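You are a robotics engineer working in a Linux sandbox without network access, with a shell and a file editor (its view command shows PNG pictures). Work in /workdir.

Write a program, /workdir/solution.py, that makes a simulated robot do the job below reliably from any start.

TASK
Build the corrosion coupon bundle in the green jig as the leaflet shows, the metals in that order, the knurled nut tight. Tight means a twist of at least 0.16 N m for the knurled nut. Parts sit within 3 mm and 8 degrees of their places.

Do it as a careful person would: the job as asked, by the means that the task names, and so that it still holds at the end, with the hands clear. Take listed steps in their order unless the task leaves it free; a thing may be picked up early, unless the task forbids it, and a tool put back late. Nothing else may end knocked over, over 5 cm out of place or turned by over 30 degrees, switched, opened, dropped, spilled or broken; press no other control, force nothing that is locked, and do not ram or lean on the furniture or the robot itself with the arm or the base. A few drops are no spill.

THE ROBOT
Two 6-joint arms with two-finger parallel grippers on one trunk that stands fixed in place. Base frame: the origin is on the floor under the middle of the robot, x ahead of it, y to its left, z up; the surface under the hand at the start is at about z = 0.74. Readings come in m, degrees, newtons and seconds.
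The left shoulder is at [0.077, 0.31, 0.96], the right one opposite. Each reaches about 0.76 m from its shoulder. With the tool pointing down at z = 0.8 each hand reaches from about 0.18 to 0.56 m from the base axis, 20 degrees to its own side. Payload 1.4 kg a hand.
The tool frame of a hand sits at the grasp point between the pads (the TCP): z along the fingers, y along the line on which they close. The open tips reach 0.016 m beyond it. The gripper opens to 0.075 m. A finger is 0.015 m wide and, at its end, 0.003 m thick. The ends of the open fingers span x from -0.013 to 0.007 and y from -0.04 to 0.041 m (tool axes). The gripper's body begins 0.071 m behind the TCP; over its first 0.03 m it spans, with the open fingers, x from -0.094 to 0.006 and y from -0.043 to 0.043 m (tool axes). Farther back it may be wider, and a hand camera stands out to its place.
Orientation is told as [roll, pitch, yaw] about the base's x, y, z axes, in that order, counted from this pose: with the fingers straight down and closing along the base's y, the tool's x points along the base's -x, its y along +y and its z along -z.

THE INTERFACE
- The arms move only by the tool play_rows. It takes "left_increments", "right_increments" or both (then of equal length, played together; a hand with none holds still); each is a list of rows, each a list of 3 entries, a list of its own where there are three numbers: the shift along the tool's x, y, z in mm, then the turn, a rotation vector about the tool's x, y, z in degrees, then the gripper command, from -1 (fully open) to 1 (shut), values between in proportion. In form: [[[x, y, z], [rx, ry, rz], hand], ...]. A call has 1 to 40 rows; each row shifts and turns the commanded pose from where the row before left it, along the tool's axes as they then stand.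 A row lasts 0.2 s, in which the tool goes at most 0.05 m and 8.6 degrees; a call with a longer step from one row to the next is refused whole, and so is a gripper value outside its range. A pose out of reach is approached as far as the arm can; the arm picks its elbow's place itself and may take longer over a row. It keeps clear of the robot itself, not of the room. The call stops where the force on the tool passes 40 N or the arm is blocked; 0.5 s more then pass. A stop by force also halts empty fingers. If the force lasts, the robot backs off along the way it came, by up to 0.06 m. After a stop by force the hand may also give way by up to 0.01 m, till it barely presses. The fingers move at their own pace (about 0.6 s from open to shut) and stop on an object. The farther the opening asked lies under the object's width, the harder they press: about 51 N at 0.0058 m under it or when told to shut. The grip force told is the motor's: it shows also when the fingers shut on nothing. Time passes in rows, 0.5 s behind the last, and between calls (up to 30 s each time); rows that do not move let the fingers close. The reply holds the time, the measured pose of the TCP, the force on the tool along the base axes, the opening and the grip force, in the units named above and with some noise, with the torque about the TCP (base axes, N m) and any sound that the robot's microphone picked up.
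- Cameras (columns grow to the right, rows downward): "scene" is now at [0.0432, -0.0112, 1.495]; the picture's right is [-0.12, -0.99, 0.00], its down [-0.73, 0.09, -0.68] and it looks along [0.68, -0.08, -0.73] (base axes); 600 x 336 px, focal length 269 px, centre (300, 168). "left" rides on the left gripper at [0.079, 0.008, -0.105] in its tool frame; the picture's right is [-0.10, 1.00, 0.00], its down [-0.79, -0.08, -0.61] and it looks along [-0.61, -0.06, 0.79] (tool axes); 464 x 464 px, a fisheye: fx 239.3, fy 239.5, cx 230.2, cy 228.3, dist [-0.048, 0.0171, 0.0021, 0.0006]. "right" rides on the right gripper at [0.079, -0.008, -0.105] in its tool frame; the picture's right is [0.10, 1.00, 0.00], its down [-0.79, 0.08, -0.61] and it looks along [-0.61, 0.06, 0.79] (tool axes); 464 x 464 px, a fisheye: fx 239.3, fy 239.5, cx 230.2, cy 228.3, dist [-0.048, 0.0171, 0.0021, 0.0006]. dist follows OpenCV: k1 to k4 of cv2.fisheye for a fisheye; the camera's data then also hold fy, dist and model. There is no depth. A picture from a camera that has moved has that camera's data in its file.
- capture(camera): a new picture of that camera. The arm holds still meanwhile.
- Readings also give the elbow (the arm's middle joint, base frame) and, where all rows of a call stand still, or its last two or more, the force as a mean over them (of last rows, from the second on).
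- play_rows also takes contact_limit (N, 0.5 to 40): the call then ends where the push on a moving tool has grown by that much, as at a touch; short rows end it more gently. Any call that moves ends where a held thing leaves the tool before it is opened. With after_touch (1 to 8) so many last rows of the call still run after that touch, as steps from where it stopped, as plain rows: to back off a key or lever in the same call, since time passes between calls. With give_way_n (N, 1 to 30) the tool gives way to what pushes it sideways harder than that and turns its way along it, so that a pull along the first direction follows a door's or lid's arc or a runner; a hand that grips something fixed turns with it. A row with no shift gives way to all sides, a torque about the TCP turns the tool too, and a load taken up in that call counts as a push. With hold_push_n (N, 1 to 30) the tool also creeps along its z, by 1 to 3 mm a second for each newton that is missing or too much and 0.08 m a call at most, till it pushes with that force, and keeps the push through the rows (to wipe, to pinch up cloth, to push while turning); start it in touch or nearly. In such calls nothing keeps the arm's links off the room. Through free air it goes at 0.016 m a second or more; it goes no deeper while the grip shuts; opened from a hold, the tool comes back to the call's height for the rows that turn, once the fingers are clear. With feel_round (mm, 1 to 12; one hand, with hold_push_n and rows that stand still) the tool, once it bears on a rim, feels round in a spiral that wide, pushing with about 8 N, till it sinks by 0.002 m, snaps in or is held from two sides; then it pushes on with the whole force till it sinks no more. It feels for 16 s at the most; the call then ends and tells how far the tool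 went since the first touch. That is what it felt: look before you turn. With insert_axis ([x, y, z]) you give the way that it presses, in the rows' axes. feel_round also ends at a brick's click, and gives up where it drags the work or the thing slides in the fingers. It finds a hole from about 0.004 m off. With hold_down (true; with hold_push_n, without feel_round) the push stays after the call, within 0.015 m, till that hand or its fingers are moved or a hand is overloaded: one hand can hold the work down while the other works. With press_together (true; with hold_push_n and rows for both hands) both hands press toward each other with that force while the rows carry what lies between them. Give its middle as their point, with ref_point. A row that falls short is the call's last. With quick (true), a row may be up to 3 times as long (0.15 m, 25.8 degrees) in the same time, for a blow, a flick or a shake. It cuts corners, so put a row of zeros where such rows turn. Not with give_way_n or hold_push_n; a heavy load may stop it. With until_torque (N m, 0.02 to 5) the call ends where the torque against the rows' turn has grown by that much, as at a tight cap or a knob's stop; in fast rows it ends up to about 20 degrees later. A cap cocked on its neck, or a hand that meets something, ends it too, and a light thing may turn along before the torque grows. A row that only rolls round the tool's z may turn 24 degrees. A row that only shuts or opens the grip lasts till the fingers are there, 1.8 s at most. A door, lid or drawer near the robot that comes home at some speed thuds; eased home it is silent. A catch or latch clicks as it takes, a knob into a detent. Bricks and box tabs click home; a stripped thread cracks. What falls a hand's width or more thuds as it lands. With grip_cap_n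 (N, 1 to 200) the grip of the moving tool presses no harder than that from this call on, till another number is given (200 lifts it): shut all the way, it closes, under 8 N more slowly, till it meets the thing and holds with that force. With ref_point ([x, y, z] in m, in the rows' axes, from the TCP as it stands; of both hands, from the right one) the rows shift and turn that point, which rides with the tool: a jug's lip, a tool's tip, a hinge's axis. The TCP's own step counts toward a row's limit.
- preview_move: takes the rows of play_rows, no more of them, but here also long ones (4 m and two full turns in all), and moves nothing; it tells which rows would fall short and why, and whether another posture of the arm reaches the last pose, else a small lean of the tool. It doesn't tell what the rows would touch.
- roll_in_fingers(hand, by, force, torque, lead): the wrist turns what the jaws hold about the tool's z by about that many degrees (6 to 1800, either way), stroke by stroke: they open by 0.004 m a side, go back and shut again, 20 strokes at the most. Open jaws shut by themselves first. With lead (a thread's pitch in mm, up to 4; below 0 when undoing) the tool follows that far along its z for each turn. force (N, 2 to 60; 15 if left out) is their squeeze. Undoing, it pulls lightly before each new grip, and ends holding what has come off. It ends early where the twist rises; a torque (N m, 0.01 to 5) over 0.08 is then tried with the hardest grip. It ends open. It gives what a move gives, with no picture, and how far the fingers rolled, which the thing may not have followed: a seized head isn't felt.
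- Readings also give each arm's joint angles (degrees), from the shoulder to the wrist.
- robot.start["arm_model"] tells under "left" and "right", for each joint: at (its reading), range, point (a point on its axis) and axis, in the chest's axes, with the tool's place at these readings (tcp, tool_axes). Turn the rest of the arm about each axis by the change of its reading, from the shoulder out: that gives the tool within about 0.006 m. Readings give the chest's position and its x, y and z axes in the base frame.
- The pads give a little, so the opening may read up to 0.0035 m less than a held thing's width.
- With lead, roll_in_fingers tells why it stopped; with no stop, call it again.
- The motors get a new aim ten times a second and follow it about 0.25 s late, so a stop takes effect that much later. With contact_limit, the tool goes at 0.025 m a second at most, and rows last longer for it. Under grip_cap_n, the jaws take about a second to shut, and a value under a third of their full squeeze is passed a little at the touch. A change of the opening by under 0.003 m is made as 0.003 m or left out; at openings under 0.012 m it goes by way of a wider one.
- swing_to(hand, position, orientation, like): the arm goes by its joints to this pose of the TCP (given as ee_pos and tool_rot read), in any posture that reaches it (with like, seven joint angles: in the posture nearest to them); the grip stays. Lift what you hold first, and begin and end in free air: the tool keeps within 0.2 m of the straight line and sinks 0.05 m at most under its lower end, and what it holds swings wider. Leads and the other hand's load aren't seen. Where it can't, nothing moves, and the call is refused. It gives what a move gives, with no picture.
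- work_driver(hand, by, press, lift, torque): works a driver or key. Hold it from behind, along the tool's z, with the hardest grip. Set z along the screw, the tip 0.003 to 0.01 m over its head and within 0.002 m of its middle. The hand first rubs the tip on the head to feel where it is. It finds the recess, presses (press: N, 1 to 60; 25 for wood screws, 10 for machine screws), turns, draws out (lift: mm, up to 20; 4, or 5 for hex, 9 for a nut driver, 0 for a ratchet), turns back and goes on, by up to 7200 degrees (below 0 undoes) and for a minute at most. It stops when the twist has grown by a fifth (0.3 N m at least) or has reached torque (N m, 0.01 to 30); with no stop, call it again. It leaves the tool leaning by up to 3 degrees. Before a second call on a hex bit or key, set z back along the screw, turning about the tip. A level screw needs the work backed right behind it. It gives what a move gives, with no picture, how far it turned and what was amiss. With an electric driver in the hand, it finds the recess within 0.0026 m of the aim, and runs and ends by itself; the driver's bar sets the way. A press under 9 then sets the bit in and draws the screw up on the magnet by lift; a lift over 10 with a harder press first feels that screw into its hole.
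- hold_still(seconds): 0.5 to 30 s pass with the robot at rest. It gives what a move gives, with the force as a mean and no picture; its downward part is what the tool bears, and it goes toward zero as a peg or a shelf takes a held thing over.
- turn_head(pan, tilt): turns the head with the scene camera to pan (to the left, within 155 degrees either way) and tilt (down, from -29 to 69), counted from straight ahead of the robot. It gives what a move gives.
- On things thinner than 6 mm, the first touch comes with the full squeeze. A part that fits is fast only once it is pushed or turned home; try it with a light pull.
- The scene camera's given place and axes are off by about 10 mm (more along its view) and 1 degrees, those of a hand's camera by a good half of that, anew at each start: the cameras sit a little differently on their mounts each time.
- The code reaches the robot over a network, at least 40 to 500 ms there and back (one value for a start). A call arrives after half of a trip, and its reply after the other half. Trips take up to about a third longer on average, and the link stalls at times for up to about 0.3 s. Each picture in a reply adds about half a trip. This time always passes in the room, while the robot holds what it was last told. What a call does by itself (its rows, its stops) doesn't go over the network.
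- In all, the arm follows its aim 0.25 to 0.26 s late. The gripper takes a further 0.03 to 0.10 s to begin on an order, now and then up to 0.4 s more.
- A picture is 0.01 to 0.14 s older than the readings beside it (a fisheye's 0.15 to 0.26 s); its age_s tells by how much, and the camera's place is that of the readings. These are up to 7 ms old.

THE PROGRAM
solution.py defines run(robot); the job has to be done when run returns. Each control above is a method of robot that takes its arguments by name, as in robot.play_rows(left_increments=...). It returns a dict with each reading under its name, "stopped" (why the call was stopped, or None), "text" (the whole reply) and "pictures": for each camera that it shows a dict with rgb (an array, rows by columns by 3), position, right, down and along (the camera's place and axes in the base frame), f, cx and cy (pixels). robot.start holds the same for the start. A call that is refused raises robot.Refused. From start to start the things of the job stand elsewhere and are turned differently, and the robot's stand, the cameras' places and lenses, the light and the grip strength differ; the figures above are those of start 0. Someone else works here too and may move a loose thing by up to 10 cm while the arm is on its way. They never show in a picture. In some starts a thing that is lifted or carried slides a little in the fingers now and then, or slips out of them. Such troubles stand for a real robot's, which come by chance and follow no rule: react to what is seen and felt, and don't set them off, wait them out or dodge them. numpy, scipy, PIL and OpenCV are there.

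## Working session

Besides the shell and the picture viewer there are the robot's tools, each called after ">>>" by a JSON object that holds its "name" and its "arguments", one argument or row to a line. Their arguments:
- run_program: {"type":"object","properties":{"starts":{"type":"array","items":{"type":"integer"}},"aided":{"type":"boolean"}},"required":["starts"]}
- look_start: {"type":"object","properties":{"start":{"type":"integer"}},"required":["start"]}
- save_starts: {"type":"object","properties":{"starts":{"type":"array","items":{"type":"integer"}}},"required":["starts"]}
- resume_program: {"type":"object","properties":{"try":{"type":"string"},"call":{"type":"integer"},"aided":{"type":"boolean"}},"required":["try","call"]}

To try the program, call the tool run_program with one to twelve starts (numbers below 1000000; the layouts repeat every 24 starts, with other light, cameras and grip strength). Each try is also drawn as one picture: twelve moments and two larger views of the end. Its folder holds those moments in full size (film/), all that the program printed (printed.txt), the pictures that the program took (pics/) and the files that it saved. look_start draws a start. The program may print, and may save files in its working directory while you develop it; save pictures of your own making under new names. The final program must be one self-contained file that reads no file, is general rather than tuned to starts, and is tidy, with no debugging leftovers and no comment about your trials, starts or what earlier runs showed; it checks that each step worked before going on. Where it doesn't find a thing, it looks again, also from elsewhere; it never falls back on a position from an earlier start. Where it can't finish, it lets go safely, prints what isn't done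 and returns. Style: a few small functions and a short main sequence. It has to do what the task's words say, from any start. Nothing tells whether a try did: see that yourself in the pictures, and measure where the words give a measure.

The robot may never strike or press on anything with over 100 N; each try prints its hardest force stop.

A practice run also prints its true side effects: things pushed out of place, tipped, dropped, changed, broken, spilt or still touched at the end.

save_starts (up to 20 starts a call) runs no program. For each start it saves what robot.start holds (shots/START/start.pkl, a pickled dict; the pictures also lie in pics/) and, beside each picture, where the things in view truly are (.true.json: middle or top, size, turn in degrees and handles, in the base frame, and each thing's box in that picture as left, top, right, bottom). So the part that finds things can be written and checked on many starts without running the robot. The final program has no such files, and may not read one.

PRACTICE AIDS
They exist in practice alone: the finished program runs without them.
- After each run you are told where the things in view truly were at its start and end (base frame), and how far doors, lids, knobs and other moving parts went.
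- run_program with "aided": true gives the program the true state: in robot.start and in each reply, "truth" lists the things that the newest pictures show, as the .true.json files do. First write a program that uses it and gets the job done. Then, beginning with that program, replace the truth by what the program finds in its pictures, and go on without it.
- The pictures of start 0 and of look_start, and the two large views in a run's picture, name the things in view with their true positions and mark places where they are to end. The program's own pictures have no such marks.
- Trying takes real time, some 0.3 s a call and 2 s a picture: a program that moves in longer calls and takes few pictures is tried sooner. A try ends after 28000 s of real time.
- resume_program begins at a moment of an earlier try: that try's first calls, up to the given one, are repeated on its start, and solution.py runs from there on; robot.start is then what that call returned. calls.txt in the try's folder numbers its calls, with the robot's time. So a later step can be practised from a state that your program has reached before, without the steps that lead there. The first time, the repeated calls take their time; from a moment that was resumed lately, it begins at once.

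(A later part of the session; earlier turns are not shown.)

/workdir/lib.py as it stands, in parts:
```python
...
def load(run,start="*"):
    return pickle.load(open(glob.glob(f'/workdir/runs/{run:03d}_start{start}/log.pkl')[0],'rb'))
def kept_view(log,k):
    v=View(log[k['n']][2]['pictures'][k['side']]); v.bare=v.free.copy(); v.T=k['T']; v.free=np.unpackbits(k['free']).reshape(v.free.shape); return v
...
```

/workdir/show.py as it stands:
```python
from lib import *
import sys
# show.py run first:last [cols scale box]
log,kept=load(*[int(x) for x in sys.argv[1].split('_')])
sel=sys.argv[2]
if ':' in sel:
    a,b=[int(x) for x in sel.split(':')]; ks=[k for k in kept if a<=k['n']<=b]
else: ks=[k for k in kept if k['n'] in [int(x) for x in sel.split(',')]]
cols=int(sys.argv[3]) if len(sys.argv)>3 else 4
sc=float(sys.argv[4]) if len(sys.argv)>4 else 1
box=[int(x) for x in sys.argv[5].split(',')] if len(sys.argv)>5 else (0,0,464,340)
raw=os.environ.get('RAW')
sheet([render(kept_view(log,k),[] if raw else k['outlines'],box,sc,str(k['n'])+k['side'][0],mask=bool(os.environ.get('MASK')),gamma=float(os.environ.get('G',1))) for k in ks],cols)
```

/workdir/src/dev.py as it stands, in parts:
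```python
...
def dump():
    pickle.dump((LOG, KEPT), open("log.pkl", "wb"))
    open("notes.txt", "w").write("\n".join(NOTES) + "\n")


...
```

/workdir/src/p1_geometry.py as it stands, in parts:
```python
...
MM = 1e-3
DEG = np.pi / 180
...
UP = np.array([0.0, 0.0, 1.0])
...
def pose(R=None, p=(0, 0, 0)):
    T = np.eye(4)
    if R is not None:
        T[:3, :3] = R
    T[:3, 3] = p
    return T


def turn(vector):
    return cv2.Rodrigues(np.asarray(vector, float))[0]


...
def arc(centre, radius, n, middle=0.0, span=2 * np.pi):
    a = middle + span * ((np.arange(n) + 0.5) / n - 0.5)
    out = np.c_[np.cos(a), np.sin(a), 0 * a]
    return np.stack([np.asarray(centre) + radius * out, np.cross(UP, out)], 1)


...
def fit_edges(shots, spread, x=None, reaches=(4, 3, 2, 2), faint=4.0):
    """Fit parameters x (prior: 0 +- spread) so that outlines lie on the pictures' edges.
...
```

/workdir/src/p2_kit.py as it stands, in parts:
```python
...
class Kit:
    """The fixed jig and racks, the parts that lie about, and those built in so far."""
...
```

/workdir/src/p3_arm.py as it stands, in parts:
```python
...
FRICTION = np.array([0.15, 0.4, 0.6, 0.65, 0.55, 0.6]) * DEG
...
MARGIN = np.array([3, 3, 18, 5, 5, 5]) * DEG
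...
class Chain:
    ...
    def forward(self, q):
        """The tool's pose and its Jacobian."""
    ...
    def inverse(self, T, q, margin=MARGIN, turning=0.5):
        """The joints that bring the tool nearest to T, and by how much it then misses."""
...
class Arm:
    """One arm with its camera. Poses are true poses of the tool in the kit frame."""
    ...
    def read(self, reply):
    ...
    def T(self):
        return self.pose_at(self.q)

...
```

```bash
cd /workdir; grep -v "locate" runs/014_start8/notes.txt | cut -c1-400; python show.py 14 0:60 6 2 160,90,310,250
```

```text
[1] PLAN knurled nut [ -34.3 -445.1    0.1] right 13 [ 12. -30.  15.]
[3] fit knurled nut 0.75 [ 0.5 -0.6  0.   0.   0.   0. ]
[3] fit knurled nut 0.75 [-1.2  2.2 -0.5 -0.  -0.   0. ]
[3] fit knurled nut 0.75 [ 0.1 -0.  -0.1  0.   0.   0. ]
[5] fit knurled nut 0.75 [-1.7 -1.3  0.3  0.   0.   0. ]
[5] hover [  5.6   4.   -2.7   0.5 -11.2  -1.4]
[7] fit knurled nut 0.75 [ 0.2  0.3 -0.2  0.   0.   0. ]
[7] hover [ 1.3  0.  -0.8  1.3 -5.2  0.1]
[9] gripped 23.4 3.4 [ -41.  -441.8   -0.2] [ -37.  -443.9   -0.3] 12.0
[10] tip [ -41.  -441.8   -0.2]
[10] fit knurled nut 0.82 [ 0.9 -0.   0.   0.8  1.5  0. ]
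[11] range [ 11.9 -95.  130. ]
[13] fit knurled nut 0.85 [ 0.   0.  -0.   0.4  1.  -0. ]
[13] fit rod tip 0.62 [ 1.   1.9  0.  -0.  -1.6  0. ]
[15] fit knurled nut 0.82 [-0.1  0.   0.  -0.9  0.4  0. ]
[15] over [4.7 1.2 3.4] [  2.7 -17.4  -5.1]
[17] fit knurled nut 0.78 [ 0.   0.   0.   0.7 -0.3 -0. ]
[17] over [-1.8 -1.   0.4] [-1.2  2.   0.3]
[19] fit knurled nut 0.82 [-0.  -0.   0.   0.8  1.  -0. ]
[19] over [-0.3 -0.3  2. ] [ 3.2 -2.5 -0.3]
[21] entered 0 True [1.3 0.7 0.2] 8.5
[22] fit knurled nut 0.8 [-0.   0.  -0.  -1.5  1.6 -0. ]
[22] blocked [1.5 0.5 0.4]
[24] fit knurled nut 0.85 [-0.  -0.   0.  -0.8  1.3  0. ]
[24] over [-0.9  0.5  3.6] [-0.7 -4.4 -0.3]
[26] fit knurled nut 0.85 [ 0.  -0.1  0.   0.4  1.1 -0. ]
[26] over [0.8 0.2 4.5] [-3.6  1.1  1.5]
[27] entered 1 True [ 0.3 -0.  -0.1] 9.0
[28] entered t 0 [{'name': 'knurled nut', 'centre': [0.507, -0.147, 0.849], 'size': [0.026, 0.026, 0.013], 'yaw': 98.0, 'tilt': 1, 'foot_top_z': [0.842, 0.855]}]
[28] entered yaw 77.5 tip [  0.1  -3.2 102.2] F [4.5, 1.7, 9.0] M [-0.03, 0.03, 0.03] w 0.0234 50.7 None
[28] touch True
[29] down t 0 [{'name': 'knurled nut', 'centre': [0.507, -0.147, 0.849], 'size': [0.026, 0.026, 0.013], 'yaw': 98.0, 'tilt': 1, 'foot_top_z': [0.842, 0.855]}]
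[29] down yaw 77.5 tip [  0.2  -3.2 102.2] F [4.5, 1.7, 9.0] M [-0.03, 0.03, 0.03] w 0.0234 50.7 None
[29] CHECKPOINT 904
[30] turned yaw 48.5 tip [  0.6  -3.7 102. ] F [2.1, 0.6, 1.1] M [0.01, 0.08, 0.03] w 0.0234 51.4 None
[31] turned t 0 [{'name': 'knurled nut', 'centre': [0.508, -0.147, 0.847], 'size': [0.026, 0.026, 0.013], 'yaw': 69.0, 'tilt': 1, 'foot_top_z': [0.84, 0.854]}]
[32] turned yaw 20.1 tip [  1.5  -1.1 102.4] F [-5.7, -2.4, -1.5] M [0.06, -0.02, 0.07] w 0.0234 50.9 None
[33] turned t 0 [{'name': 'knurled nut', 'centre': [0.511, -0.148, 0.847], 'size': [0.026, 0.026, 0.013], 'yaw': 40.0, 'tilt': 2, 'foot_top_z': [0.84, 0.854]}]
[34] turned yaw -9.0 tip [  6.2   0.4 102.8] F [-7.7, -2.7, -1.3] M [0.06, -0.02, 0.07] w 0.0234 50.8 None
[35] turned t 0 [{'name': 'knurled nut', 'centre': [0.516, -0.15, 0.85], 'size': [0.026, 0.026, 0.013], 'yaw': 11.0, 'tilt': 3, 'foot_top_z': [0.843, 0.857]}]
[36] turned yaw -37.4 tip [ 11.2  -1.2 105.1] F [-7.3, -1.7, -1.4] M [0.05, -0.04, 0.04] w 0.0234 50.8 None
[37] turned t 0 [{'name': 'knurled nut', 'centre': [0.52, -0.155, 0.851], 'size': [0.026, 0.026, 0.013], 'yaw': -18.0, 'tilt': 3, 'foot_top_z': [0.844, 0.858]}]
[37] t: 911.5
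left_ee_pos: [0.2662, 0.4744, 1.0606]
left_tool_rot: [7.0, -9.5, -0.7]
left_contact_force: [0.3, 0.2, -0.1]
left_moment: [0.02, -0.01, 0.03]
left_width: 0.0606
left_grasp_force: 0.1
left_joint angles: [-34.7, -0.9, 0.0, 86.4, 82.7, 90.2, -34.9]
left_elbow: [0.0731, 0.3091, 1.224]
right_ee_pos: [0.5191, -0.1593, 0.8593]
right_tool_rot: [-1.6, -11.2, -38.0]
right_contact_force: [-7.3, -1.7, -1.4]
right_moment: [0.05, -0.04, 0.04]
right_width: 0.0234
right_grasp_force: 50.8
right_joint angles: [16.3, 53.3, 0.0, 53.5, 67.9, 100.1, 54.0]
right_elbow: [0.282, -0.2351, 1.118]
right joints allow a turn about the tool's z of: [60.0, -180.0]
chest position: [-0.0001, -0.0, 0.9599]
chest axes: [[1.0, 0.0, 0.0], [0.0, 1.0, 0.0], [0.0, 0.0, 1.0]]
head pan, tilt: [-3.6, 57.4]
[38] opened yaw -37.9 tip [ 12.1  -1.8 104.6] F [-3.2, 0.0, 1.3] M [0.04, 0.01, 0.06] w 0.0363 0.0 None
[39] opened t 0 [{'name': 'knurled nut', 'centre': [0.6, -0.126, 0.749], 'size': [0.026, 0.026, 0.013], 'yaw': -168.0, 'tilt': 23, 'foot_top_z': [0.737, 0.761]}]
[39] CHECKPOINT 913
[40] back yaw 79.6 tip [  0.1  12.8 103.8] F [7.4, 2.6, -1.2] M [-0.06, -0.05, -0.03] w 0.0363 0.1 None
[41] back t 0 [{'name': 'knurled nut', 'centre': [0.601, -0.123, 0.746], 'size': [0.026, 0.026, 0.013], 'yaw': -159.0, 'tilt': 0, 'foot_top_z': [0.74, 0.753]}]
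[42] shut yaw 79.2 tip [ -1.6  11.2 103. ] F [6.5, 1.4, -0.1] M [-0.01, -0.04, -0.02] w 0.0 39.4 None
[43] turned yaw -39.5 tip [ 15.5  -2.3 104.8] F [-7.3, -1.8, -0.4] M [0.08, 0.0, 0.05] w 0.0 39.5 None
[44] turned t 0 [{'name': 'knurled nut', 'centre': [0.601, -0.123, 0.746], 'size': [0.026, 0.026, 0.013], 'yaw': -159.0, 'tilt': 0, 'foot_top_z': [0.74, 0.753]}]
[46] back yaw 79.2 tip [ -0.8  13.8 107.4] F [-6.2, -2.1, 0.4] M [-0.04, -0.03, -0.04] w 0.0359 0.0 None
[47] back t 0 [{'name': 'knurled nut', 'centre': [0.601, -0.123, 0.746], 'size': [0.026, 0.026, 0.013], 'yaw': -159.0, 'tilt': 0, 'foot_top_z': [0.74, 0.753]}]
[48] shut yaw 79.9 tip [ -2.9  13.2 106.7] F [2.3, 1.1, 0.7] M [-0.07, 0.01, -0.03] w 0.0009 0.0 None
[49] turned yaw -39.1 tip [ 18.1  -2.5 107.3] F [1.2, 1.1, 0.2] M [0.03, -0.02, 0.06] w 0.0009 0.1 None
[50] turned t 0 [{'name': 'knurled nut', 'centre': [0.601, -0.123, 0.746], 'size': [0.026, 0.026, 0.013], 'yaw': -159.0, 'tilt': 0, 'foot_top_z': [0.74, 0.753]}]
[52] back yaw 79.0 tip [ -1.6  18.2 108.5] F [-7.3, -2.6, -1.0] M [-0.02, -0.05, -0.01] w 0.0359 0.2 None
[53] back t 0 [{'name': 'knurled nut', 'centre': [0.601, -0.123, 0.746], 'size': [0.026, 0.026, 0.013], 'yaw': -159.0, 'tilt': 0, 'foot_top_z': [0.74, 0.753]}]
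[54] shut yaw 79.4 tip [ -5.2  17.4 106.4] F [3.9, 1.7, 0.4] M [-0.03, 0.02, -0.08] w 0.0 0.1 None
[55] turned yaw -39.6 tip [ 24.4  -2.2 107.3] F [-6.2, -2.0, -0.8] M [0.05, -0.03, 0.04] w 0.0 0.1 None
[56] turned t 0 [{'name': 'knurled nut', 'centre': [0.601, -0.123, 0.746], 'size': [0.026, 0.026, 0.013], 'yaw': -159.0, 'tilt': 0, 'foot_top_z': [0.74, 0.753]}]
[57] opened yaw -40.3 tip [ 20.3  -3.  104.5] F [-0.5, 0.6, 0.5] M [0.03, 0.04, 0.03] w 0.0359 0.0 None
[58] opened t 0 [{'name': 'knurled nut', 'centre': [0.601, -0.123, 0.746], 'size': [0.026, 0.026, 0.013], 'yaw': -159.0, 'tilt': 0, 'foot_top_z': [0.74, 0.753]}]
[58] CHECKPOINT 951
```

View /workdir/v/a.png

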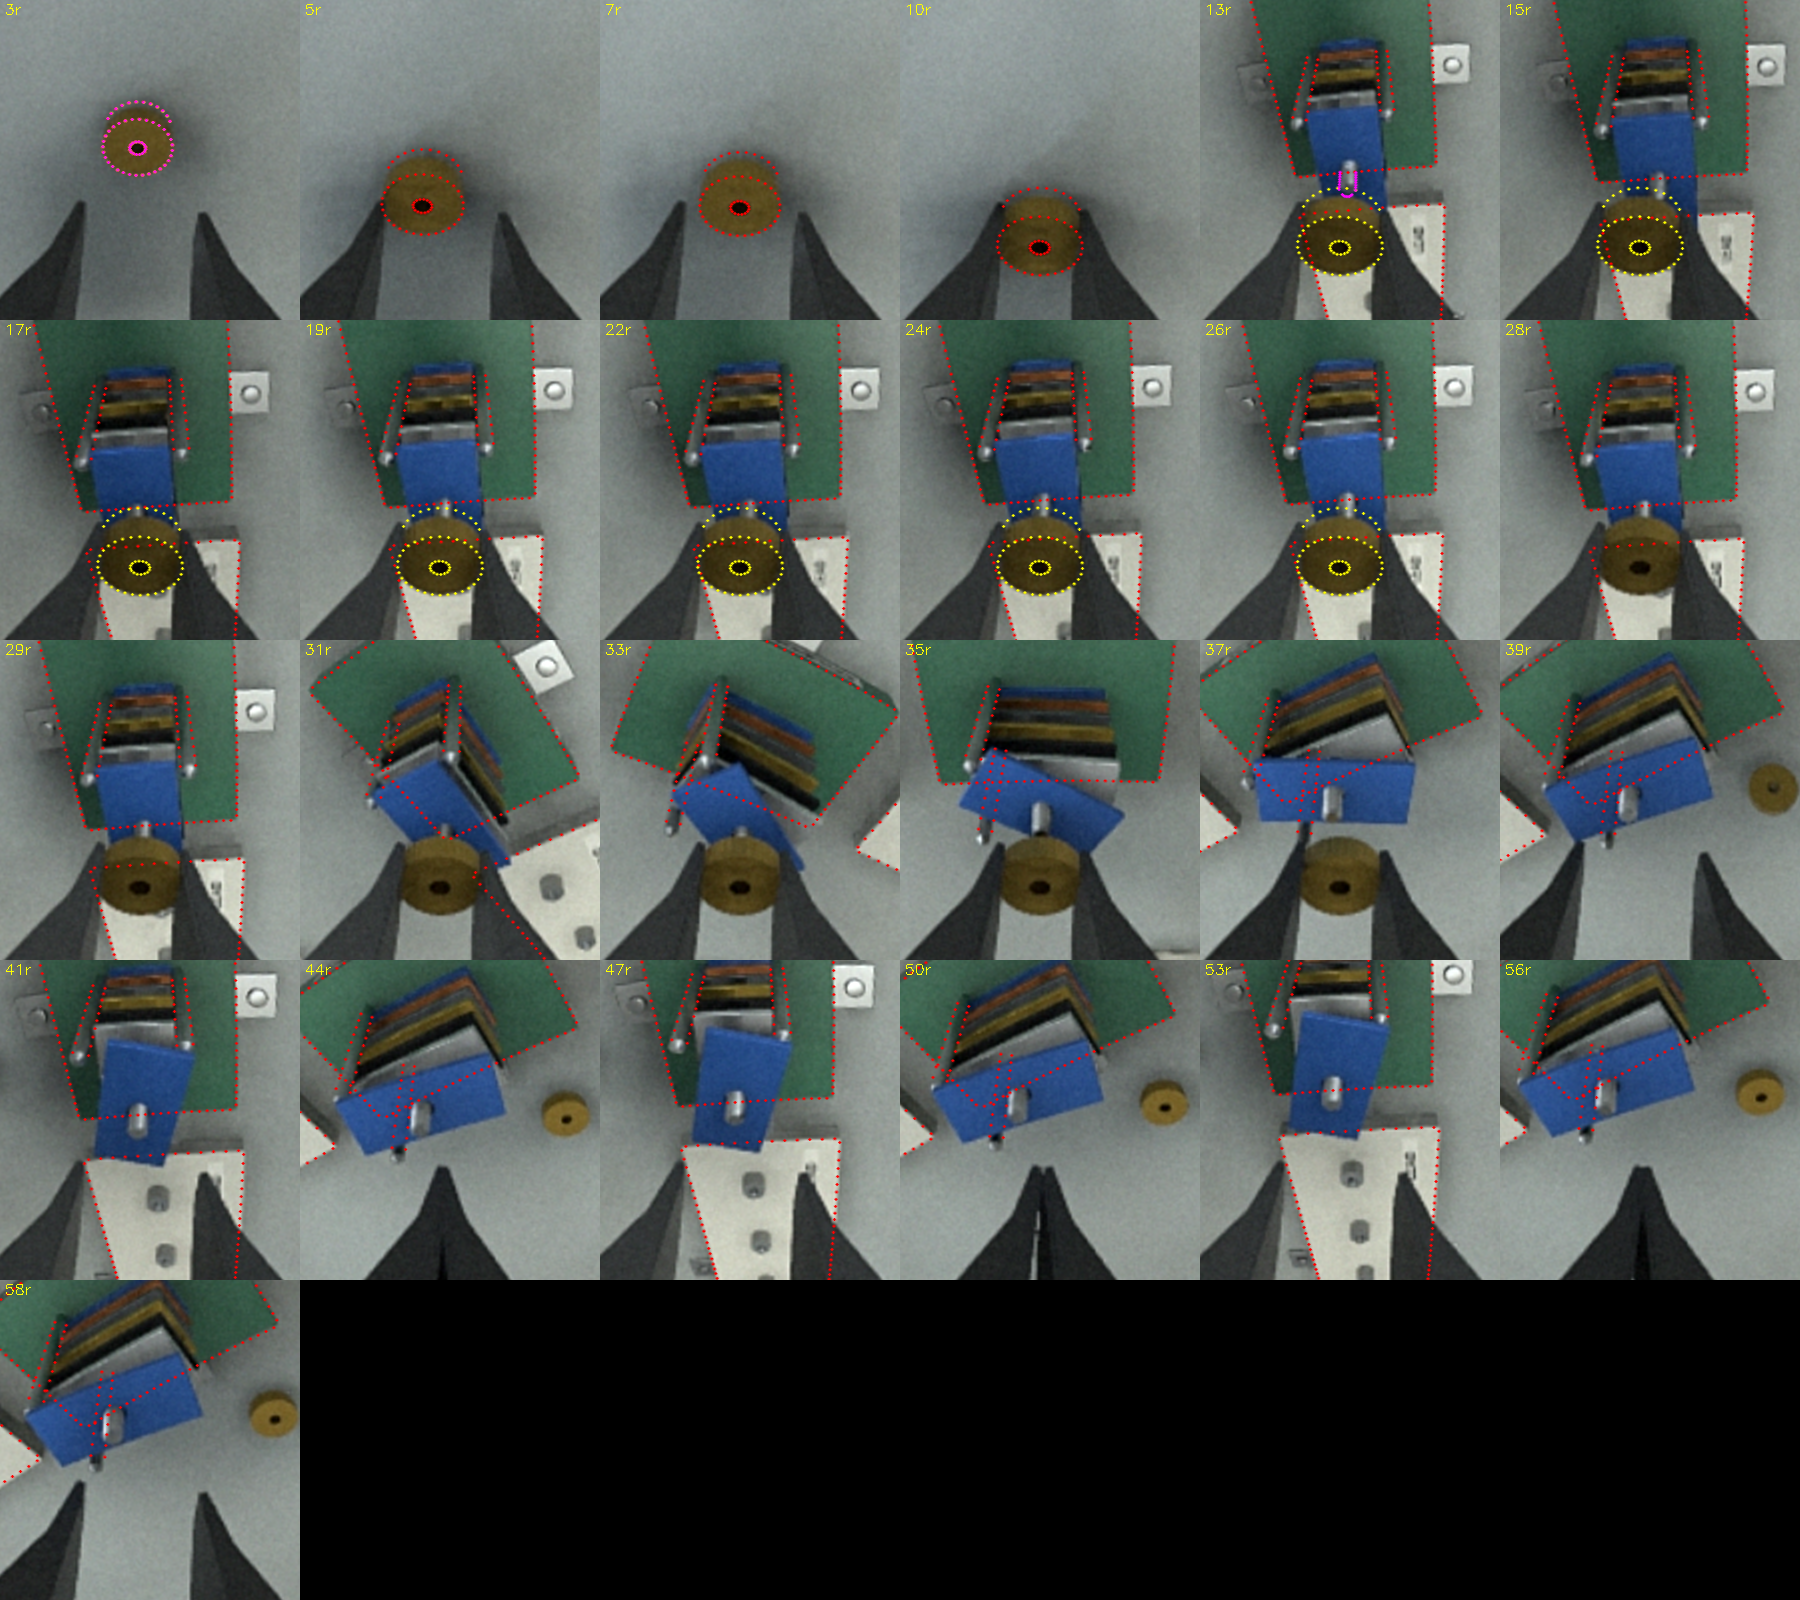

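```bash
cd /workdir && cat > lagdata.py <<'E'
from lib import *
def series(run,start,side):
    log,kept=load(run,start)
    class R: pass
    r=R(); r.start=log[0][2]
    arm=Arm(r,side,Kit())
    A=arm.chain.forward(arm.aim)[0]; aim=arm.aim.copy(); out=[]
    for n,(name,k,rep) in enumerate(log):
        if name!='play_rows' or side+'_increments' not in k: continue
        aims=[aim]
        for sh,rv,g in k[side+'_increments']:
            A=A@pose(turn(np.array(rv)*DEG),np.array(sh)*MM)
            aim=arm.chain.inverse(A,aim,-MARGIN)[0]; aims.append(aim)
        q0=arm.q.copy(); arm.read(rep)
        out.append(dict(n=n,aims=np.array(aims),q0=q0,q=arm.q.copy(),F=np.r_[rep[side+'_contact_force'],rep[side+'_moment']],J=arm.chain.forward(arm.q)[1],opt={a:b for a,b in k.items() if 'incr' not in a},stopped=rep['stopped'],t=rep['t']))
        if rep['stopped'] or 'as far as the arm can' in rep['text']:
            aim=arm.q.copy(); A=arm.chain.forward(aim)[0]
    return out
if __name__=='__main__':
    D={}
    for s in (0,1,3,8):
        for side in ('left','right'):
            D[s,side]=series(13,s,side)
    pickle.dump(D,open('lag.pkl','wb'))
E
python lagdata.py && cat > t10.py <<'E'
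from lib import *
D=pickle.load(open('lag.pkl','rb'))
np.set_printoptions(precision=2)
def simulate(d,f,s):
    # play operator
    q=d['q0'].copy()
    for a in d['aims']:
        q=np.clip(q,a+s-f,a+s+f)
    return q
from scipy.optimize import least_squares
for key,S in D.items():
    S=[d for d in S if not d['stopped'] and abs(d['F'][2])<4]
    res=lambda x:np.array([simulate(d,x[:6],x[6:])-d['q'] for d in S])
    o=least_squares(lambda x:res(x*DEG).ravel()/DEG,np.r_[FRICTION/DEG,np.zeros(6)],loss='soft_l1',f_scale=0.1)
    r=res(o.x*DEG)
    e=np.array([d['J'][:3]@x for d,x in zip(S,r)])/MM
    print(key,len(S),'f',o.x[:6],'s',o.x[6:],'rms',r.std(0)/DEG,'mm',e.std(0))
E
python t10.py
```

```text
(0, 'left') 25 f [0.02 0.25 0.17 0.53 0.52 0.5 ] s [-0.03 -0.1   0.3   0.01 -0.11 -0.  ] rms [0.07 0.19 0.32 0.28 0.2  0.15] mm [0.94 0.86 1.25]
(0, 'right') 58 f [0.05 0.3  0.32 0.45 0.41 0.41] s [ 0.04  0.04 -0.09  0.27 -0.04  0.02] rms [0.13 0.22 0.42 0.33 0.23 0.15] mm [0.97 0.96 1.36]
(1, 'left') 107 f [0.08 0.26 0.26 0.45 0.56 0.55] s [-0.18 -0.13  0.5  -0.1  -0.18  0.03] rms [0.12 0.2  0.43 0.31 0.19 0.13] mm [1.09 0.93 1.18]
(1, 'right') 89 f [0.02 0.25 0.41 0.61 0.3  0.33] s [ 0.11 -0.32  0.74 -0.36 -0.05 -0.01] rms [0.12 0.33 0.6  0.43 0.18 0.13] mm [1.3  1.02 1.71]
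(3, 'left') 153 f [ 0.08  0.38 -1.7   0.52  0.49  0.58] s [-0.01 -0.17  1.9   0.36  0.11  0.08] rms [0.11 0.26 0.59 0.39 0.15 0.12] mm [1.37 1.2  1.94]
(3, 'right') 85 f [0.06 0.31 0.42 0.76 0.48 0.52] s [ 0.06  0.01  0.4  -0.39  0.17  0.17] rms [0.12 0.41 0.82 0.66 0.21 0.12] mm [1.96 1.36 2.2 ]
(8, 'left') 41 f [-0.52  0.27 -0.54  0.37  0.42  0.43] s [ 0.54 -0.1   0.7  -0.04 -0.1  -0.12] rms [0.17 0.23 0.39 0.3  0.15 0.18] mm [0.92 0.76 1.19]
(8, 'right') 244 f [0.14 0.33 0.3  0.63 0.52 0.54] s [-0.23  0.   -0.07 -0.19 -0.69 -0.29] rms [0.19 0.41 0.65 0.53 0.27 0.19] mm [1.18 1.22 1.9 ]
```

```bash
cd /workdir && cat > t11.py <<'E'
from lib import *
D=pickle.load(open('lag.pkl','rb'))
np.set_printoptions(precision=2,formatter={'float':lambda x:'%6.2f'%x})
S=D[int(sys.argv[1]),sys.argv[2]]
for d in S[int(sys.argv[3]):int(sys.argv[4])]:
    print('%3d'%d['n'],'n%2d'%(len(d['aims'])-1),'dq',np.clip((d['q']-d['q0'])/DEG,-99,99),'lag',(d['q']-d['aims'][-1])/DEG,'tau',d['J'].T@d['F'],d['opt'] or '')
E
python t11.py 8 right 6 75
```

```text
 25 n 8 dq [ -4.29   0.64   1.02 -25.28   1.73  -5.19] lag [  0.04  -0.24  -0.09   0.62  -0.33   0.26] tau [ -0.10  -0.58  -0.11   0.25  -0.03   0.01] 
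 27 n12 dq [-29.20  -0.35   1.05   0.76  -3.54  -8.28] lag [ -0.13   0.25   0.07  -0.36   0.25   0.37] tau [ -0.48   0.71   0.37  -0.01   0.18   0.04] 
 29 n12 dq [ -9.86  -5.29   7.57  22.81   0.31  -4.98] lag [  0.07   0.36  -0.34  -0.08  -0.36   0.64] tau [  0.01  -0.67  -1.76  -1.45  -0.03   0.02] 
 31 n12 dq [ 19.69  12.26 -16.28  -1.80   0.30   9.38] lag [  0.04  -0.48   0.29   0.15  -0.41  -0.47] tau [ -0.12  -1.09  -0.63   0.03   0.04  -0.04] 
 33 n12 dq [  0.21   0.40   7.75  -8.34   0.64   0.71] lag [  0.08  -0.83   0.88  -0.29  -0.34  -0.45] tau [ -0.25  -0.72  -0.48  -0.06   0.04  -0.05] 
 35 n 6 dq [ -0.06   1.48   0.67  -2.05  -0.01  -0.06] lag [ -0.01  -0.45  -0.04   0.36  -0.35  -0.48] tau [ -0.38  -0.69  -0.42  -0.00   0.09  -0.07] 
 36 n 1 dq [ -0.01   0.09  -0.01  -0.08  -0.00  -0.01] lag [ -0.02  -0.35  -0.06   0.28  -0.35  -0.49] tau [ -0.16  -0.08   1.29   1.54   0.04  -0.09] 
 38 n 6 dq [  0.00  -0.20  -3.81   4.11   0.10   0.00] lag [  0.04   0.35   0.18  -0.56  -0.24  -0.53] tau [  0.03   0.97   0.54  -0.02  -0.01  -0.07] 
 39 n13 dq [ 14.12   5.50 -15.51   9.67   0.98  13.90] lag [  0.08  -0.04  -0.50   0.28  -0.41  -0.41] tau [  0.12  -0.02   0.35   0.52  -0.06  -0.04] 
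 41 n11 dq [ -0.02  -0.31   5.05  -4.71   0.06  -0.62] lag [ -0.10  -0.05  -0.59   0.56  -0.53  -0.55] tau [  0.09   0.75   1.32   1.21  -0.05  -0.10] 
 43 n12 dq [  0.40   0.47  -0.80   0.63   0.32  -0.20] lag [  0.02   0.18  -1.23   1.07  -0.34  -0.48] tau [ -0.10  -0.23  -0.01   0.17  -0.01  -0.03] 
 45 n 3 dq [  0.04  -0.19   1.61  -1.39   0.10   0.04] lag [  0.05   0.00  -0.93   0.96  -0.23  -0.42] tau [  0.22  -0.42  -0.13   0.15  -0.09  -0.06] 
 46 n 2 dq [ -0.05   0.10   0.47  -0.57  -0.00  -0.05] lag [ -0.01   0.09  -0.89   0.84  -0.24  -0.47] tau [ -0.16  -0.77  -0.30   0.17   0.04  -0.07] 
 47 n 2 dq [  0.03   0.15   0.24  -0.39   0.00   0.03] lag [  0.00   0.21  -1.07   0.88  -0.23  -0.44] tau [ -0.13  -0.40   0.11   0.45   0.04  -0.07] 
 48 n 2 dq [ -0.07  -0.17   0.78  -0.61   0.00   0.03] lag [ -0.08   0.01  -0.70   0.71  -0.23  -0.41] tau [ -0.26  -0.55  -0.34  -0.03   0.08  -0.07] 
 49 n 1 dq [  0.04  -0.08   0.57  -0.49  -0.00  -0.06] lag [ -0.04  -0.09  -0.34   0.46  -0.23  -0.47] tau [  0.06  -0.71  -0.81  -0.52  -0.05  -0.01] {'contact_limit': 8}
 50 n 1 dq [ -0.05  -0.07   0.09  -0.12   0.03   0.04] lag [ -0.10  -0.15  -0.26   0.34  -0.20  -0.42] tau [  0.16  -0.94  -0.84  -0.41  -0.06  -0.04] 
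 51 n 5 dq [ -0.16   0.97  -8.39   7.52  -0.02   0.04] lag [ -0.08   0.57  -0.69   0.21  -0.25  -0.42] tau [  0.40   0.83   0.37  -0.11  -0.13   0.01] 
 53 n22 dq [-23.53 -10.88  27.79 -11.83   6.68  67.23] lag [  0.07   0.25  -1.00   0.97  -0.24  -0.21] tau [  0.30   0.47   1.26   1.10  -0.07  -0.22] 
 55 n13 dq [ -0.00   3.48   4.45  -7.75  -0.01   0.61] lag [  0.02   0.02  -0.79   0.95  -0.56  -0.38] tau [ -0.14  -0.61  -0.37  -0.01   0.01  -0.08] 
 57 n 4 dq [  0.01   0.54   1.13  -1.66  -0.00   0.01] lag [  0.05  -0.13  -0.60   0.91  -0.55  -0.34] tau [  0.08  -0.63  -0.20   0.15  -0.10  -0.08] 
 58 n 1 dq [  0.01   0.13  -0.15   0.02  -0.00   0.01] lag [  0.05  -0.00  -0.75   0.93  -0.55  -0.33] tau [ -0.17  -1.97  -1.23  -0.19  -0.05   0.00] 
 60 n 6 dq [ -0.06  -1.53  -1.60   3.23   0.01   0.06] lag [  0.05   0.69  -0.46   0.08  -0.54  -0.29] tau [ -0.40   0.69  -0.04  -0.46   0.15   0.02] 
 61 n23 dq [ 23.72   2.23 -23.48  13.60  -5.59 -65.42] lag [ -0.06  -0.05  -0.48   0.67   0.44   0.57] tau [ -0.14  -0.80  -0.38   0.10   0.09  -0.01] 
 63 n11 dq [  0.40   0.41   4.11  -4.53  -0.36  -0.50] lag [  0.03   0.00  -0.78   0.81  -0.32  -0.32] tau [ -0.01  -0.68  -0.23   0.22  -0.03  -0.03] 
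 65 n12 dq [ -0.24  -0.51   1.52  -1.11  -0.33  -0.44] lag [ -0.05  -0.10  -0.09   0.37  -0.61  -0.44] tau [  0.07  -1.08  -1.50  -1.08  -0.08   0.07] 
 67 n12 dq [ -0.00   0.21  -1.25   0.85   0.06  -0.01] lag [ -0.12   0.34  -1.38   1.34  -0.69  -0.53] tau [ -0.13  -0.40  -0.11   0.17  -0.02  -0.08] 
 69 n 4 dq [ -0.00  -0.18   1.55  -1.59  -0.04  -0.01] lag [ -0.08   0.21  -1.35   1.21  -0.72  -0.46] tau [ -0.02  -0.66  -0.39  -0.01  -0.02  -0.04] 
 70 n 2 dq [ -0.04  -0.06   0.59  -0.53   0.01   0.06] lag [ -0.13   0.11  -1.13   1.10  -0.72  -0.41] tau [  0.04  -0.97  -0.32   0.29  -0.08  -0.03] 
 71 n 2 dq [  0.05   0.04   0.19  -0.24  -0.00  -0.05] lag [ -0.08   0.10  -1.31   1.28  -0.73  -0.45] tau [ -0.61  -0.38  -0.03   0.23   0.14  -0.07] 
 72 n 2 dq [  0.00   0.31   0.31  -0.40   0.04   0.01] lag [ -0.09   0.35  -1.36   1.30  -0.69  -0.44] tau [ -0.28   0.07   0.74   0.87   0.06  -0.12] 
 73 n20 dq [  0.02   3.56   9.18 -13.00   0.18   0.01] lag [ -0.17  -0.29  -0.44   0.79  -0.60  -0.41] tau [  0.01  -0.55  -0.30  -0.00  -0.01  -0.02] {'contact_limit': 8}
 74 n 1 dq [  0.14   0.24  -0.05  -0.06   0.08   0.14] lag [ -0.04  -0.05  -0.49   0.73  -0.52  -0.26] tau [ -0.01   0.53   1.41   1.24  -0.05  -0.07] 
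 75 n16 dq [ -0.23  -3.73 -13.21  16.82  -0.07  -0.04] lag [ -0.09   0.93  -1.02   0.14  -0.47  -0.34] tau [  0.11   0.94   0.50  -0.03  -0.04  -0.04] 
 77 n14 dq [ -5.14 -24.51  55.69 -31.07  -2.69 -19.74] lag [  0.06   0.10  -0.80   1.15   0.35   0.58] tau [ -0.00  -0.67  -0.50  -0.02  -0.03   0.05] 
 79 n13 dq [  0.12   5.93   2.73  -8.71  -0.85  -0.48] lag [ -0.16  -0.14  -0.40   0.64  -0.75  -0.70] tau [  0.23   0.19   1.05   0.79  -0.15   0.01] 
 81 n 4 dq [  0.14   1.28   0.29  -1.28   0.03   0.14] lag [ -0.13  -0.26  -0.63   1.30  -0.75  -0.65] tau [  0.11  -0.67  -0.21   0.17  -0.09  -0.03] 
 82 n 1 dq [ -0.04   0.03   0.10  -0.22  -0.01  -0.04] lag [ -0.17  -0.53  -0.60   1.44  -0.76  -0.69] tau [  0.04  -1.35  -0.19   0.50  -0.03  -0.05] 
 83 n 1 dq [  0.05  -0.07   0.15  -0.19   0.30   0.05] lag [ -0.12  -0.60  -0.44   1.24  -0.46  -0.63] tau [ -0.22  -3.51  -2.62  -0.47   0.08  -0.06] 
 85 n 6 dq [ -0.06  -2.49  -1.04   3.53   0.01   0.14] lag [ -0.15   0.43  -0.39   0.17  -0.43  -0.53] tau [  0.13   0.70   0.55   0.07  -0.06   0.00] 
 86 n14 dq [  5.08  21.00 -64.55  43.21   0.04   4.46] lag [ -0.18   0.32  -1.41   1.01  -0.77  -0.65] tau [ -0.18  -0.84  -0.59  -0.16   0.02  -0.08] 
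 88 n11 dq [  0.60  -0.53   6.39  -5.37   0.78   1.00] lag [ -0.15  -0.12  -0.63   0.88  -0.61  -0.27] tau [  0.03  -0.74  -0.39   0.04  -0.05  -0.03] 
 90 n12 dq [ -0.17   0.07  -0.09  -0.48  -0.12  -0.47] lag [ -0.19  -0.07  -0.56   0.71  -0.81  -0.48] tau [ -0.14  -0.62  -0.33   0.05  -0.02  -0.05] 
 92 n 3 dq [ -0.01  -0.22   1.36  -1.14  -0.00  -0.01] lag [ -0.25  -0.23  -0.34   0.64  -0.82  -0.53] tau [  0.76  -0.57  -0.14   0.23  -0.28   0.01] 
 93 n 2 dq [  0.04  -0.00   0.44  -0.43   0.00   0.04] lag [ -0.21  -0.27  -0.30   0.64  -0.82  -0.49] tau [ -0.03  -1.25  -0.89  -0.22  -0.05  -0.02] 
 94 n 2 dq [  0.01   0.24   0.04  -0.18  -0.00   0.01] lag [ -0.21  -0.07  -0.64   0.88  -0.82  -0.48] tau [ -0.08  -0.50  -0.44  -0.20   0.01  -0.08] 
 95 n 2 dq [ -0.02  -0.16   0.71  -0.64   0.00  -0.02] lag [ -0.23  -0.27  -0.31   0.66  -0.82  -0.49] tau [ -0.30  -0.52  -0.44  -0.14   0.05  -0.07] 
 96 n16 dq [  0.14   2.58   7.78 -10.36   0.21   0.14] lag [ -0.17  -0.38   0.04   0.41  -0.65  -0.32] tau [ -0.30  -0.46  -0.09   0.20   0.09  -0.09] {'contact_limit': 8}
 97 n 1 dq [  0.13   0.47  -0.51   0.03   0.01   0.13] lag [ -0.04   0.10  -0.47   0.44  -0.64  -0.19] tau [  0.35   0.93   1.98   1.68  -0.18   0.05] 
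 98 n14 dq [ -0.16  -2.69 -11.60  14.48  -0.00   0.04] lag [ -0.06   0.40  -0.20   0.10  -0.59  -0.19] tau [  0.39  -0.94  -2.03  -1.93  -0.13   0.06] 
100 n22 dq [-52.31 -55.21  36.64  12.69   1.18 -36.57] lag [  0.25   1.18  -1.10   0.08  -0.11   0.86] tau [ -0.16  -0.37  -0.83  -0.49   0.10  -0.03] 
118 n24 dq [ 76.56  41.18   2.01 -34.85   4.01  76.26] lag [ -0.08  -0.59   0.06   0.40  -0.69  -0.35] tau [  0.36  -0.19   0.09   0.20  -0.20  -0.04] 
120 n13 dq [  0.25   4.75   3.08  -7.76   0.19   0.95] lag [ -0.13  -0.80   0.30   0.36  -0.82  -0.56] tau [ -0.11  -0.65  -0.41  -0.02   0.01  -0.10] 
122 n12 dq [  0.13   0.65  -0.96   0.21   0.19  -0.27] lag [ -0.17  -0.68   0.24   0.21  -0.65  -0.62] tau [  0.21  -0.74  -0.03   0.37  -0.11  -0.07] 
124 n 3 dq [  0.00   0.80   0.25  -0.84  -0.07  -0.08] lag [ -0.20  -0.72  -0.02   0.72  -0.73  -0.72] tau [  0.07  -3.28  -1.93  -0.00  -0.05   0.01] 
125 n 1 dq [  0.06   0.05  -0.04   0.07   0.08   0.07] lag [ -0.14  -0.67  -0.06   0.78  -0.65  -0.65] tau [ -0.38  -3.86  -1.77   0.31  -0.05  -0.08] 
127 n 6 dq [ -0.02  -2.19  -0.68   2.46  -0.01   0.05] lag [ -0.16   0.03   0.42  -0.82  -0.64  -0.63] tau [ -0.34   0.27  -0.62  -0.74   0.11   0.03] 
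128 n16 dq [-25.53   8.09 -40.95  30.70  -2.47 -25.53] lag [ -0.24  -0.09  -0.72   1.02   0.15   0.43] tau [  0.29  -0.51  -0.06   0.30  -0.07   0.05] 
130 n11 dq [  0.47   0.66   4.05  -4.54  -0.45  -0.82] lag [ -0.12  -0.11  -0.54   0.72  -0.68  -0.73] tau [  0.12  -0.40  -0.31  -0.10  -0.04  -0.05] 
132 n12 dq [ -0.09   0.42  -0.55  -0.20  -0.06   0.50] lag [ -0.12   0.44  -1.44   1.20  -0.84  -0.48] tau [  0.29  -0.60  -0.30   0.05  -0.14  -0.02] 
134 n12 dq [ -0.01  -0.96   2.12  -1.45   0.07  -0.22] lag [ -0.13  -0.32   0.40  -0.08  -0.88  -0.59] tau [ -0.38  -3.09  -2.92  -1.47   0.08  -0.00] 
136 n 2 dq [ -0.02   0.31  -0.44   0.13   0.01   0.07] lag [ -0.12  -0.45   0.21   0.24  -0.88  -0.49] tau [ -0.03  -0.21   1.28   1.69  -0.02  -0.15] 
137 n 2 dq [ -0.01   0.35  -0.55  -0.09   0.09  -0.02] lag [ -0.14  -0.15  -0.72   0.58  -0.79  -0.51] tau [ -0.23  -1.23   0.90   1.91   0.06  -0.19] 
138 n 2 dq [  0.01  -0.11   0.24  -0.22   0.03   0.00] lag [ -0.13  -0.29  -0.87   0.78  -0.76  -0.51] tau [ -0.22  -2.78  -1.07   0.57   0.02  -0.07] 
140 n12 dq [ -0.00   0.38  -1.69   1.82  -0.06  -0.09] lag [ -0.13   0.06  -0.86   0.66  -0.88  -0.69] tau [ -0.34  -0.53  -0.16   0.19   0.09  -0.07] 
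142 n12 dq [  0.05  -0.09   0.37  -0.03  -0.21  -0.24] lag [ -0.07   0.00  -0.57   0.63  -0.98  -0.61] tau [  0.15  -0.62  -0.60  -0.28  -0.10  -0.01] 
144 n12 dq [ -0.00  -0.21   0.37  -0.71   0.26  -0.12] lag [ -0.09   0.21  -0.98   0.56  -0.83  -0.78] tau [  0.25   1.63   2.24   1.65  -0.06  -0.10] 
146 n 3 dq [  0.01  -0.02   0.69  -0.33   0.11   0.02] lag [ -0.09   0.35  -1.51   1.29  -0.73  -0.76] tau [ -0.04  -0.69  -0.42  -0.04  -0.02  -0.06] 
147 n 2 dq [  0.09  -0.10   0.66  -0.56   0.01   0.09] lag [ -0.01   0.21  -1.24   1.16  -0.72  -0.68] tau [  0.14  -0.77  -0.58  -0.17  -0.12  -0.02] 
```

```bash
cd /workdir && RAW=1 G=0.6 python show.py 14 3,13,28,35,37,44 3 7 195,150,280,235 && python - <<'E'
from lib import *
class R: pass
r=R(); r.start=pickle.load(open('shots/0/start.pkl','rb'))
a=Arm(r,'right',Kit()); T,J=a.chain.forward(a.q); print(J[:,5]*1000, T[:3,2]*1000)
E
```

```text
[    0.4    43.9    -0.4    -1.8    -8.7 -1000. ] [   -1.8    -8.7 -1000. ]
```

View /workdir/v/a.png

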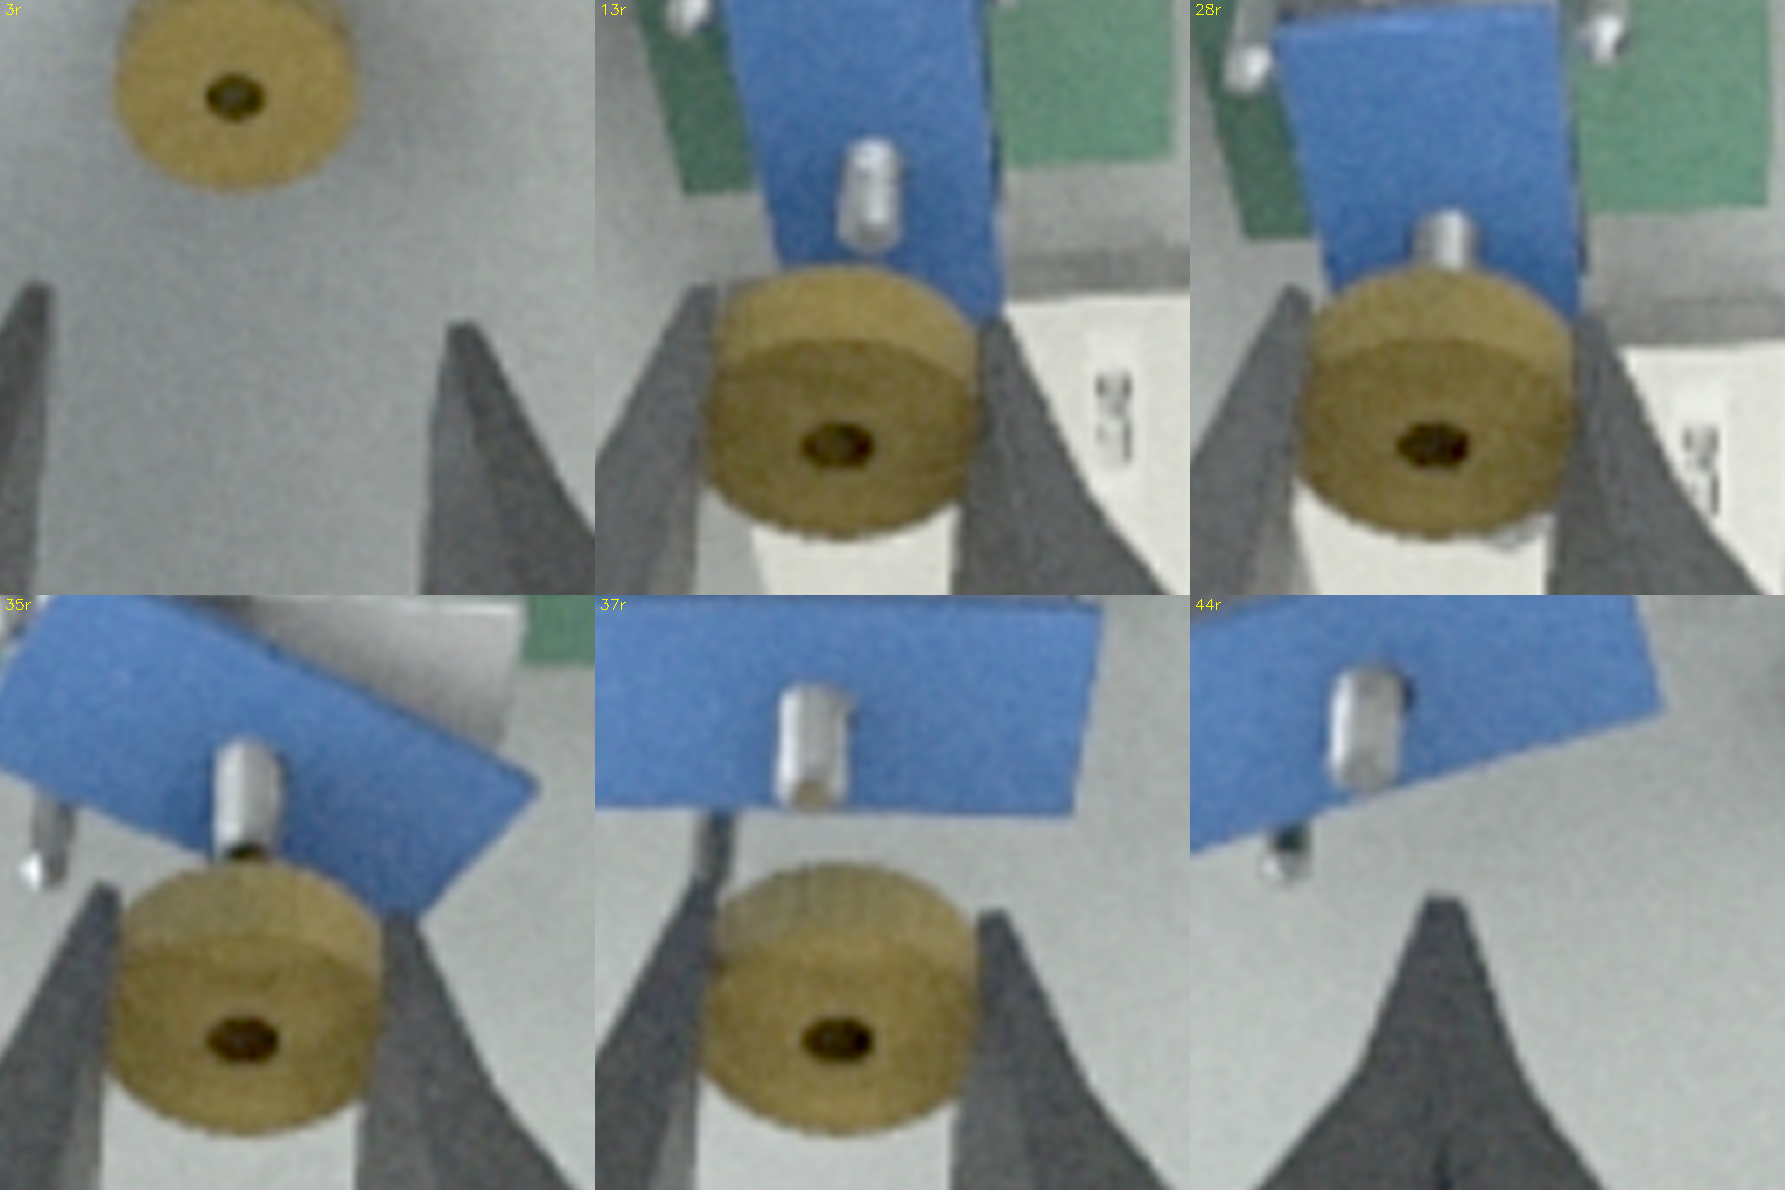

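```bash
cd /workdir && cat > t12.py <<'E'
from lib import *
log,kept=load(14)
K={k['n']:k for k in kept}
for n,guess in ((3,[-35.5,-442.9,0]),(5,[-37,-444,0]),(7,[-37,-444,0]),(10,[-36.1,-443.9,0]),(44,[96,27,0]),(50,[96,27,0]),(58,[96,27,0])):
    v=kept_view(log,K[n]); g=np.array(guess)*MM
    eye=v.T[:3,3]-g; front=np.arctan2(eye[1],eye[0])
    def ol(x):
        c=g+[x[0],x[1],0]
        return np.vstack([arc(c+UP*0.013,0.0128+x[2],32),arc(c+UP*0.013,0.003+x[3],16),arc(c+UP*(0.003+x[4]),0.0128+x[2],16,front,2.6)])
    x,c,s=fit_edges([(v,ol)],np.array([2,2,1,1,2])*MM,faint=2.5)
    print(n,round(s,2),x/MM+[0,0,12.8,3,3])
E
python t12.py; python - <<'E'
import cv2,glob
print(glob.glob('/workdir/leaf*'),glob.glob('/workdir/v/*'))
E
```

```text
3 0.95 [-0.3  0.1 13.   3.1  4. ]
5 0.92 [-0.3 -0.1 13.   3.   4.2]
7 0.88 [-0.2  0.2 13.   3.1  4. ]
10 0.97 [-0.5 -0.6 13.   3.1  4.2]
44 0.97 [-0.7  0.  12.8  2.8  3.7]
50 0.98 [-0.7  0.2 12.9  2.9  4.3]
58 0.98 [-1.   1.1 12.8  2.9  3.6]
['/workdir/leaf.py'] ['/workdir/v/scenes0.png', '/workdir/v/s0.png', '/workdir/v/a.png', '/workdir/v/leaf1.png', '/workdir/v/leaf0.png', '/workdir/v/scenes1.png', '/workdir/v/b.png']
```

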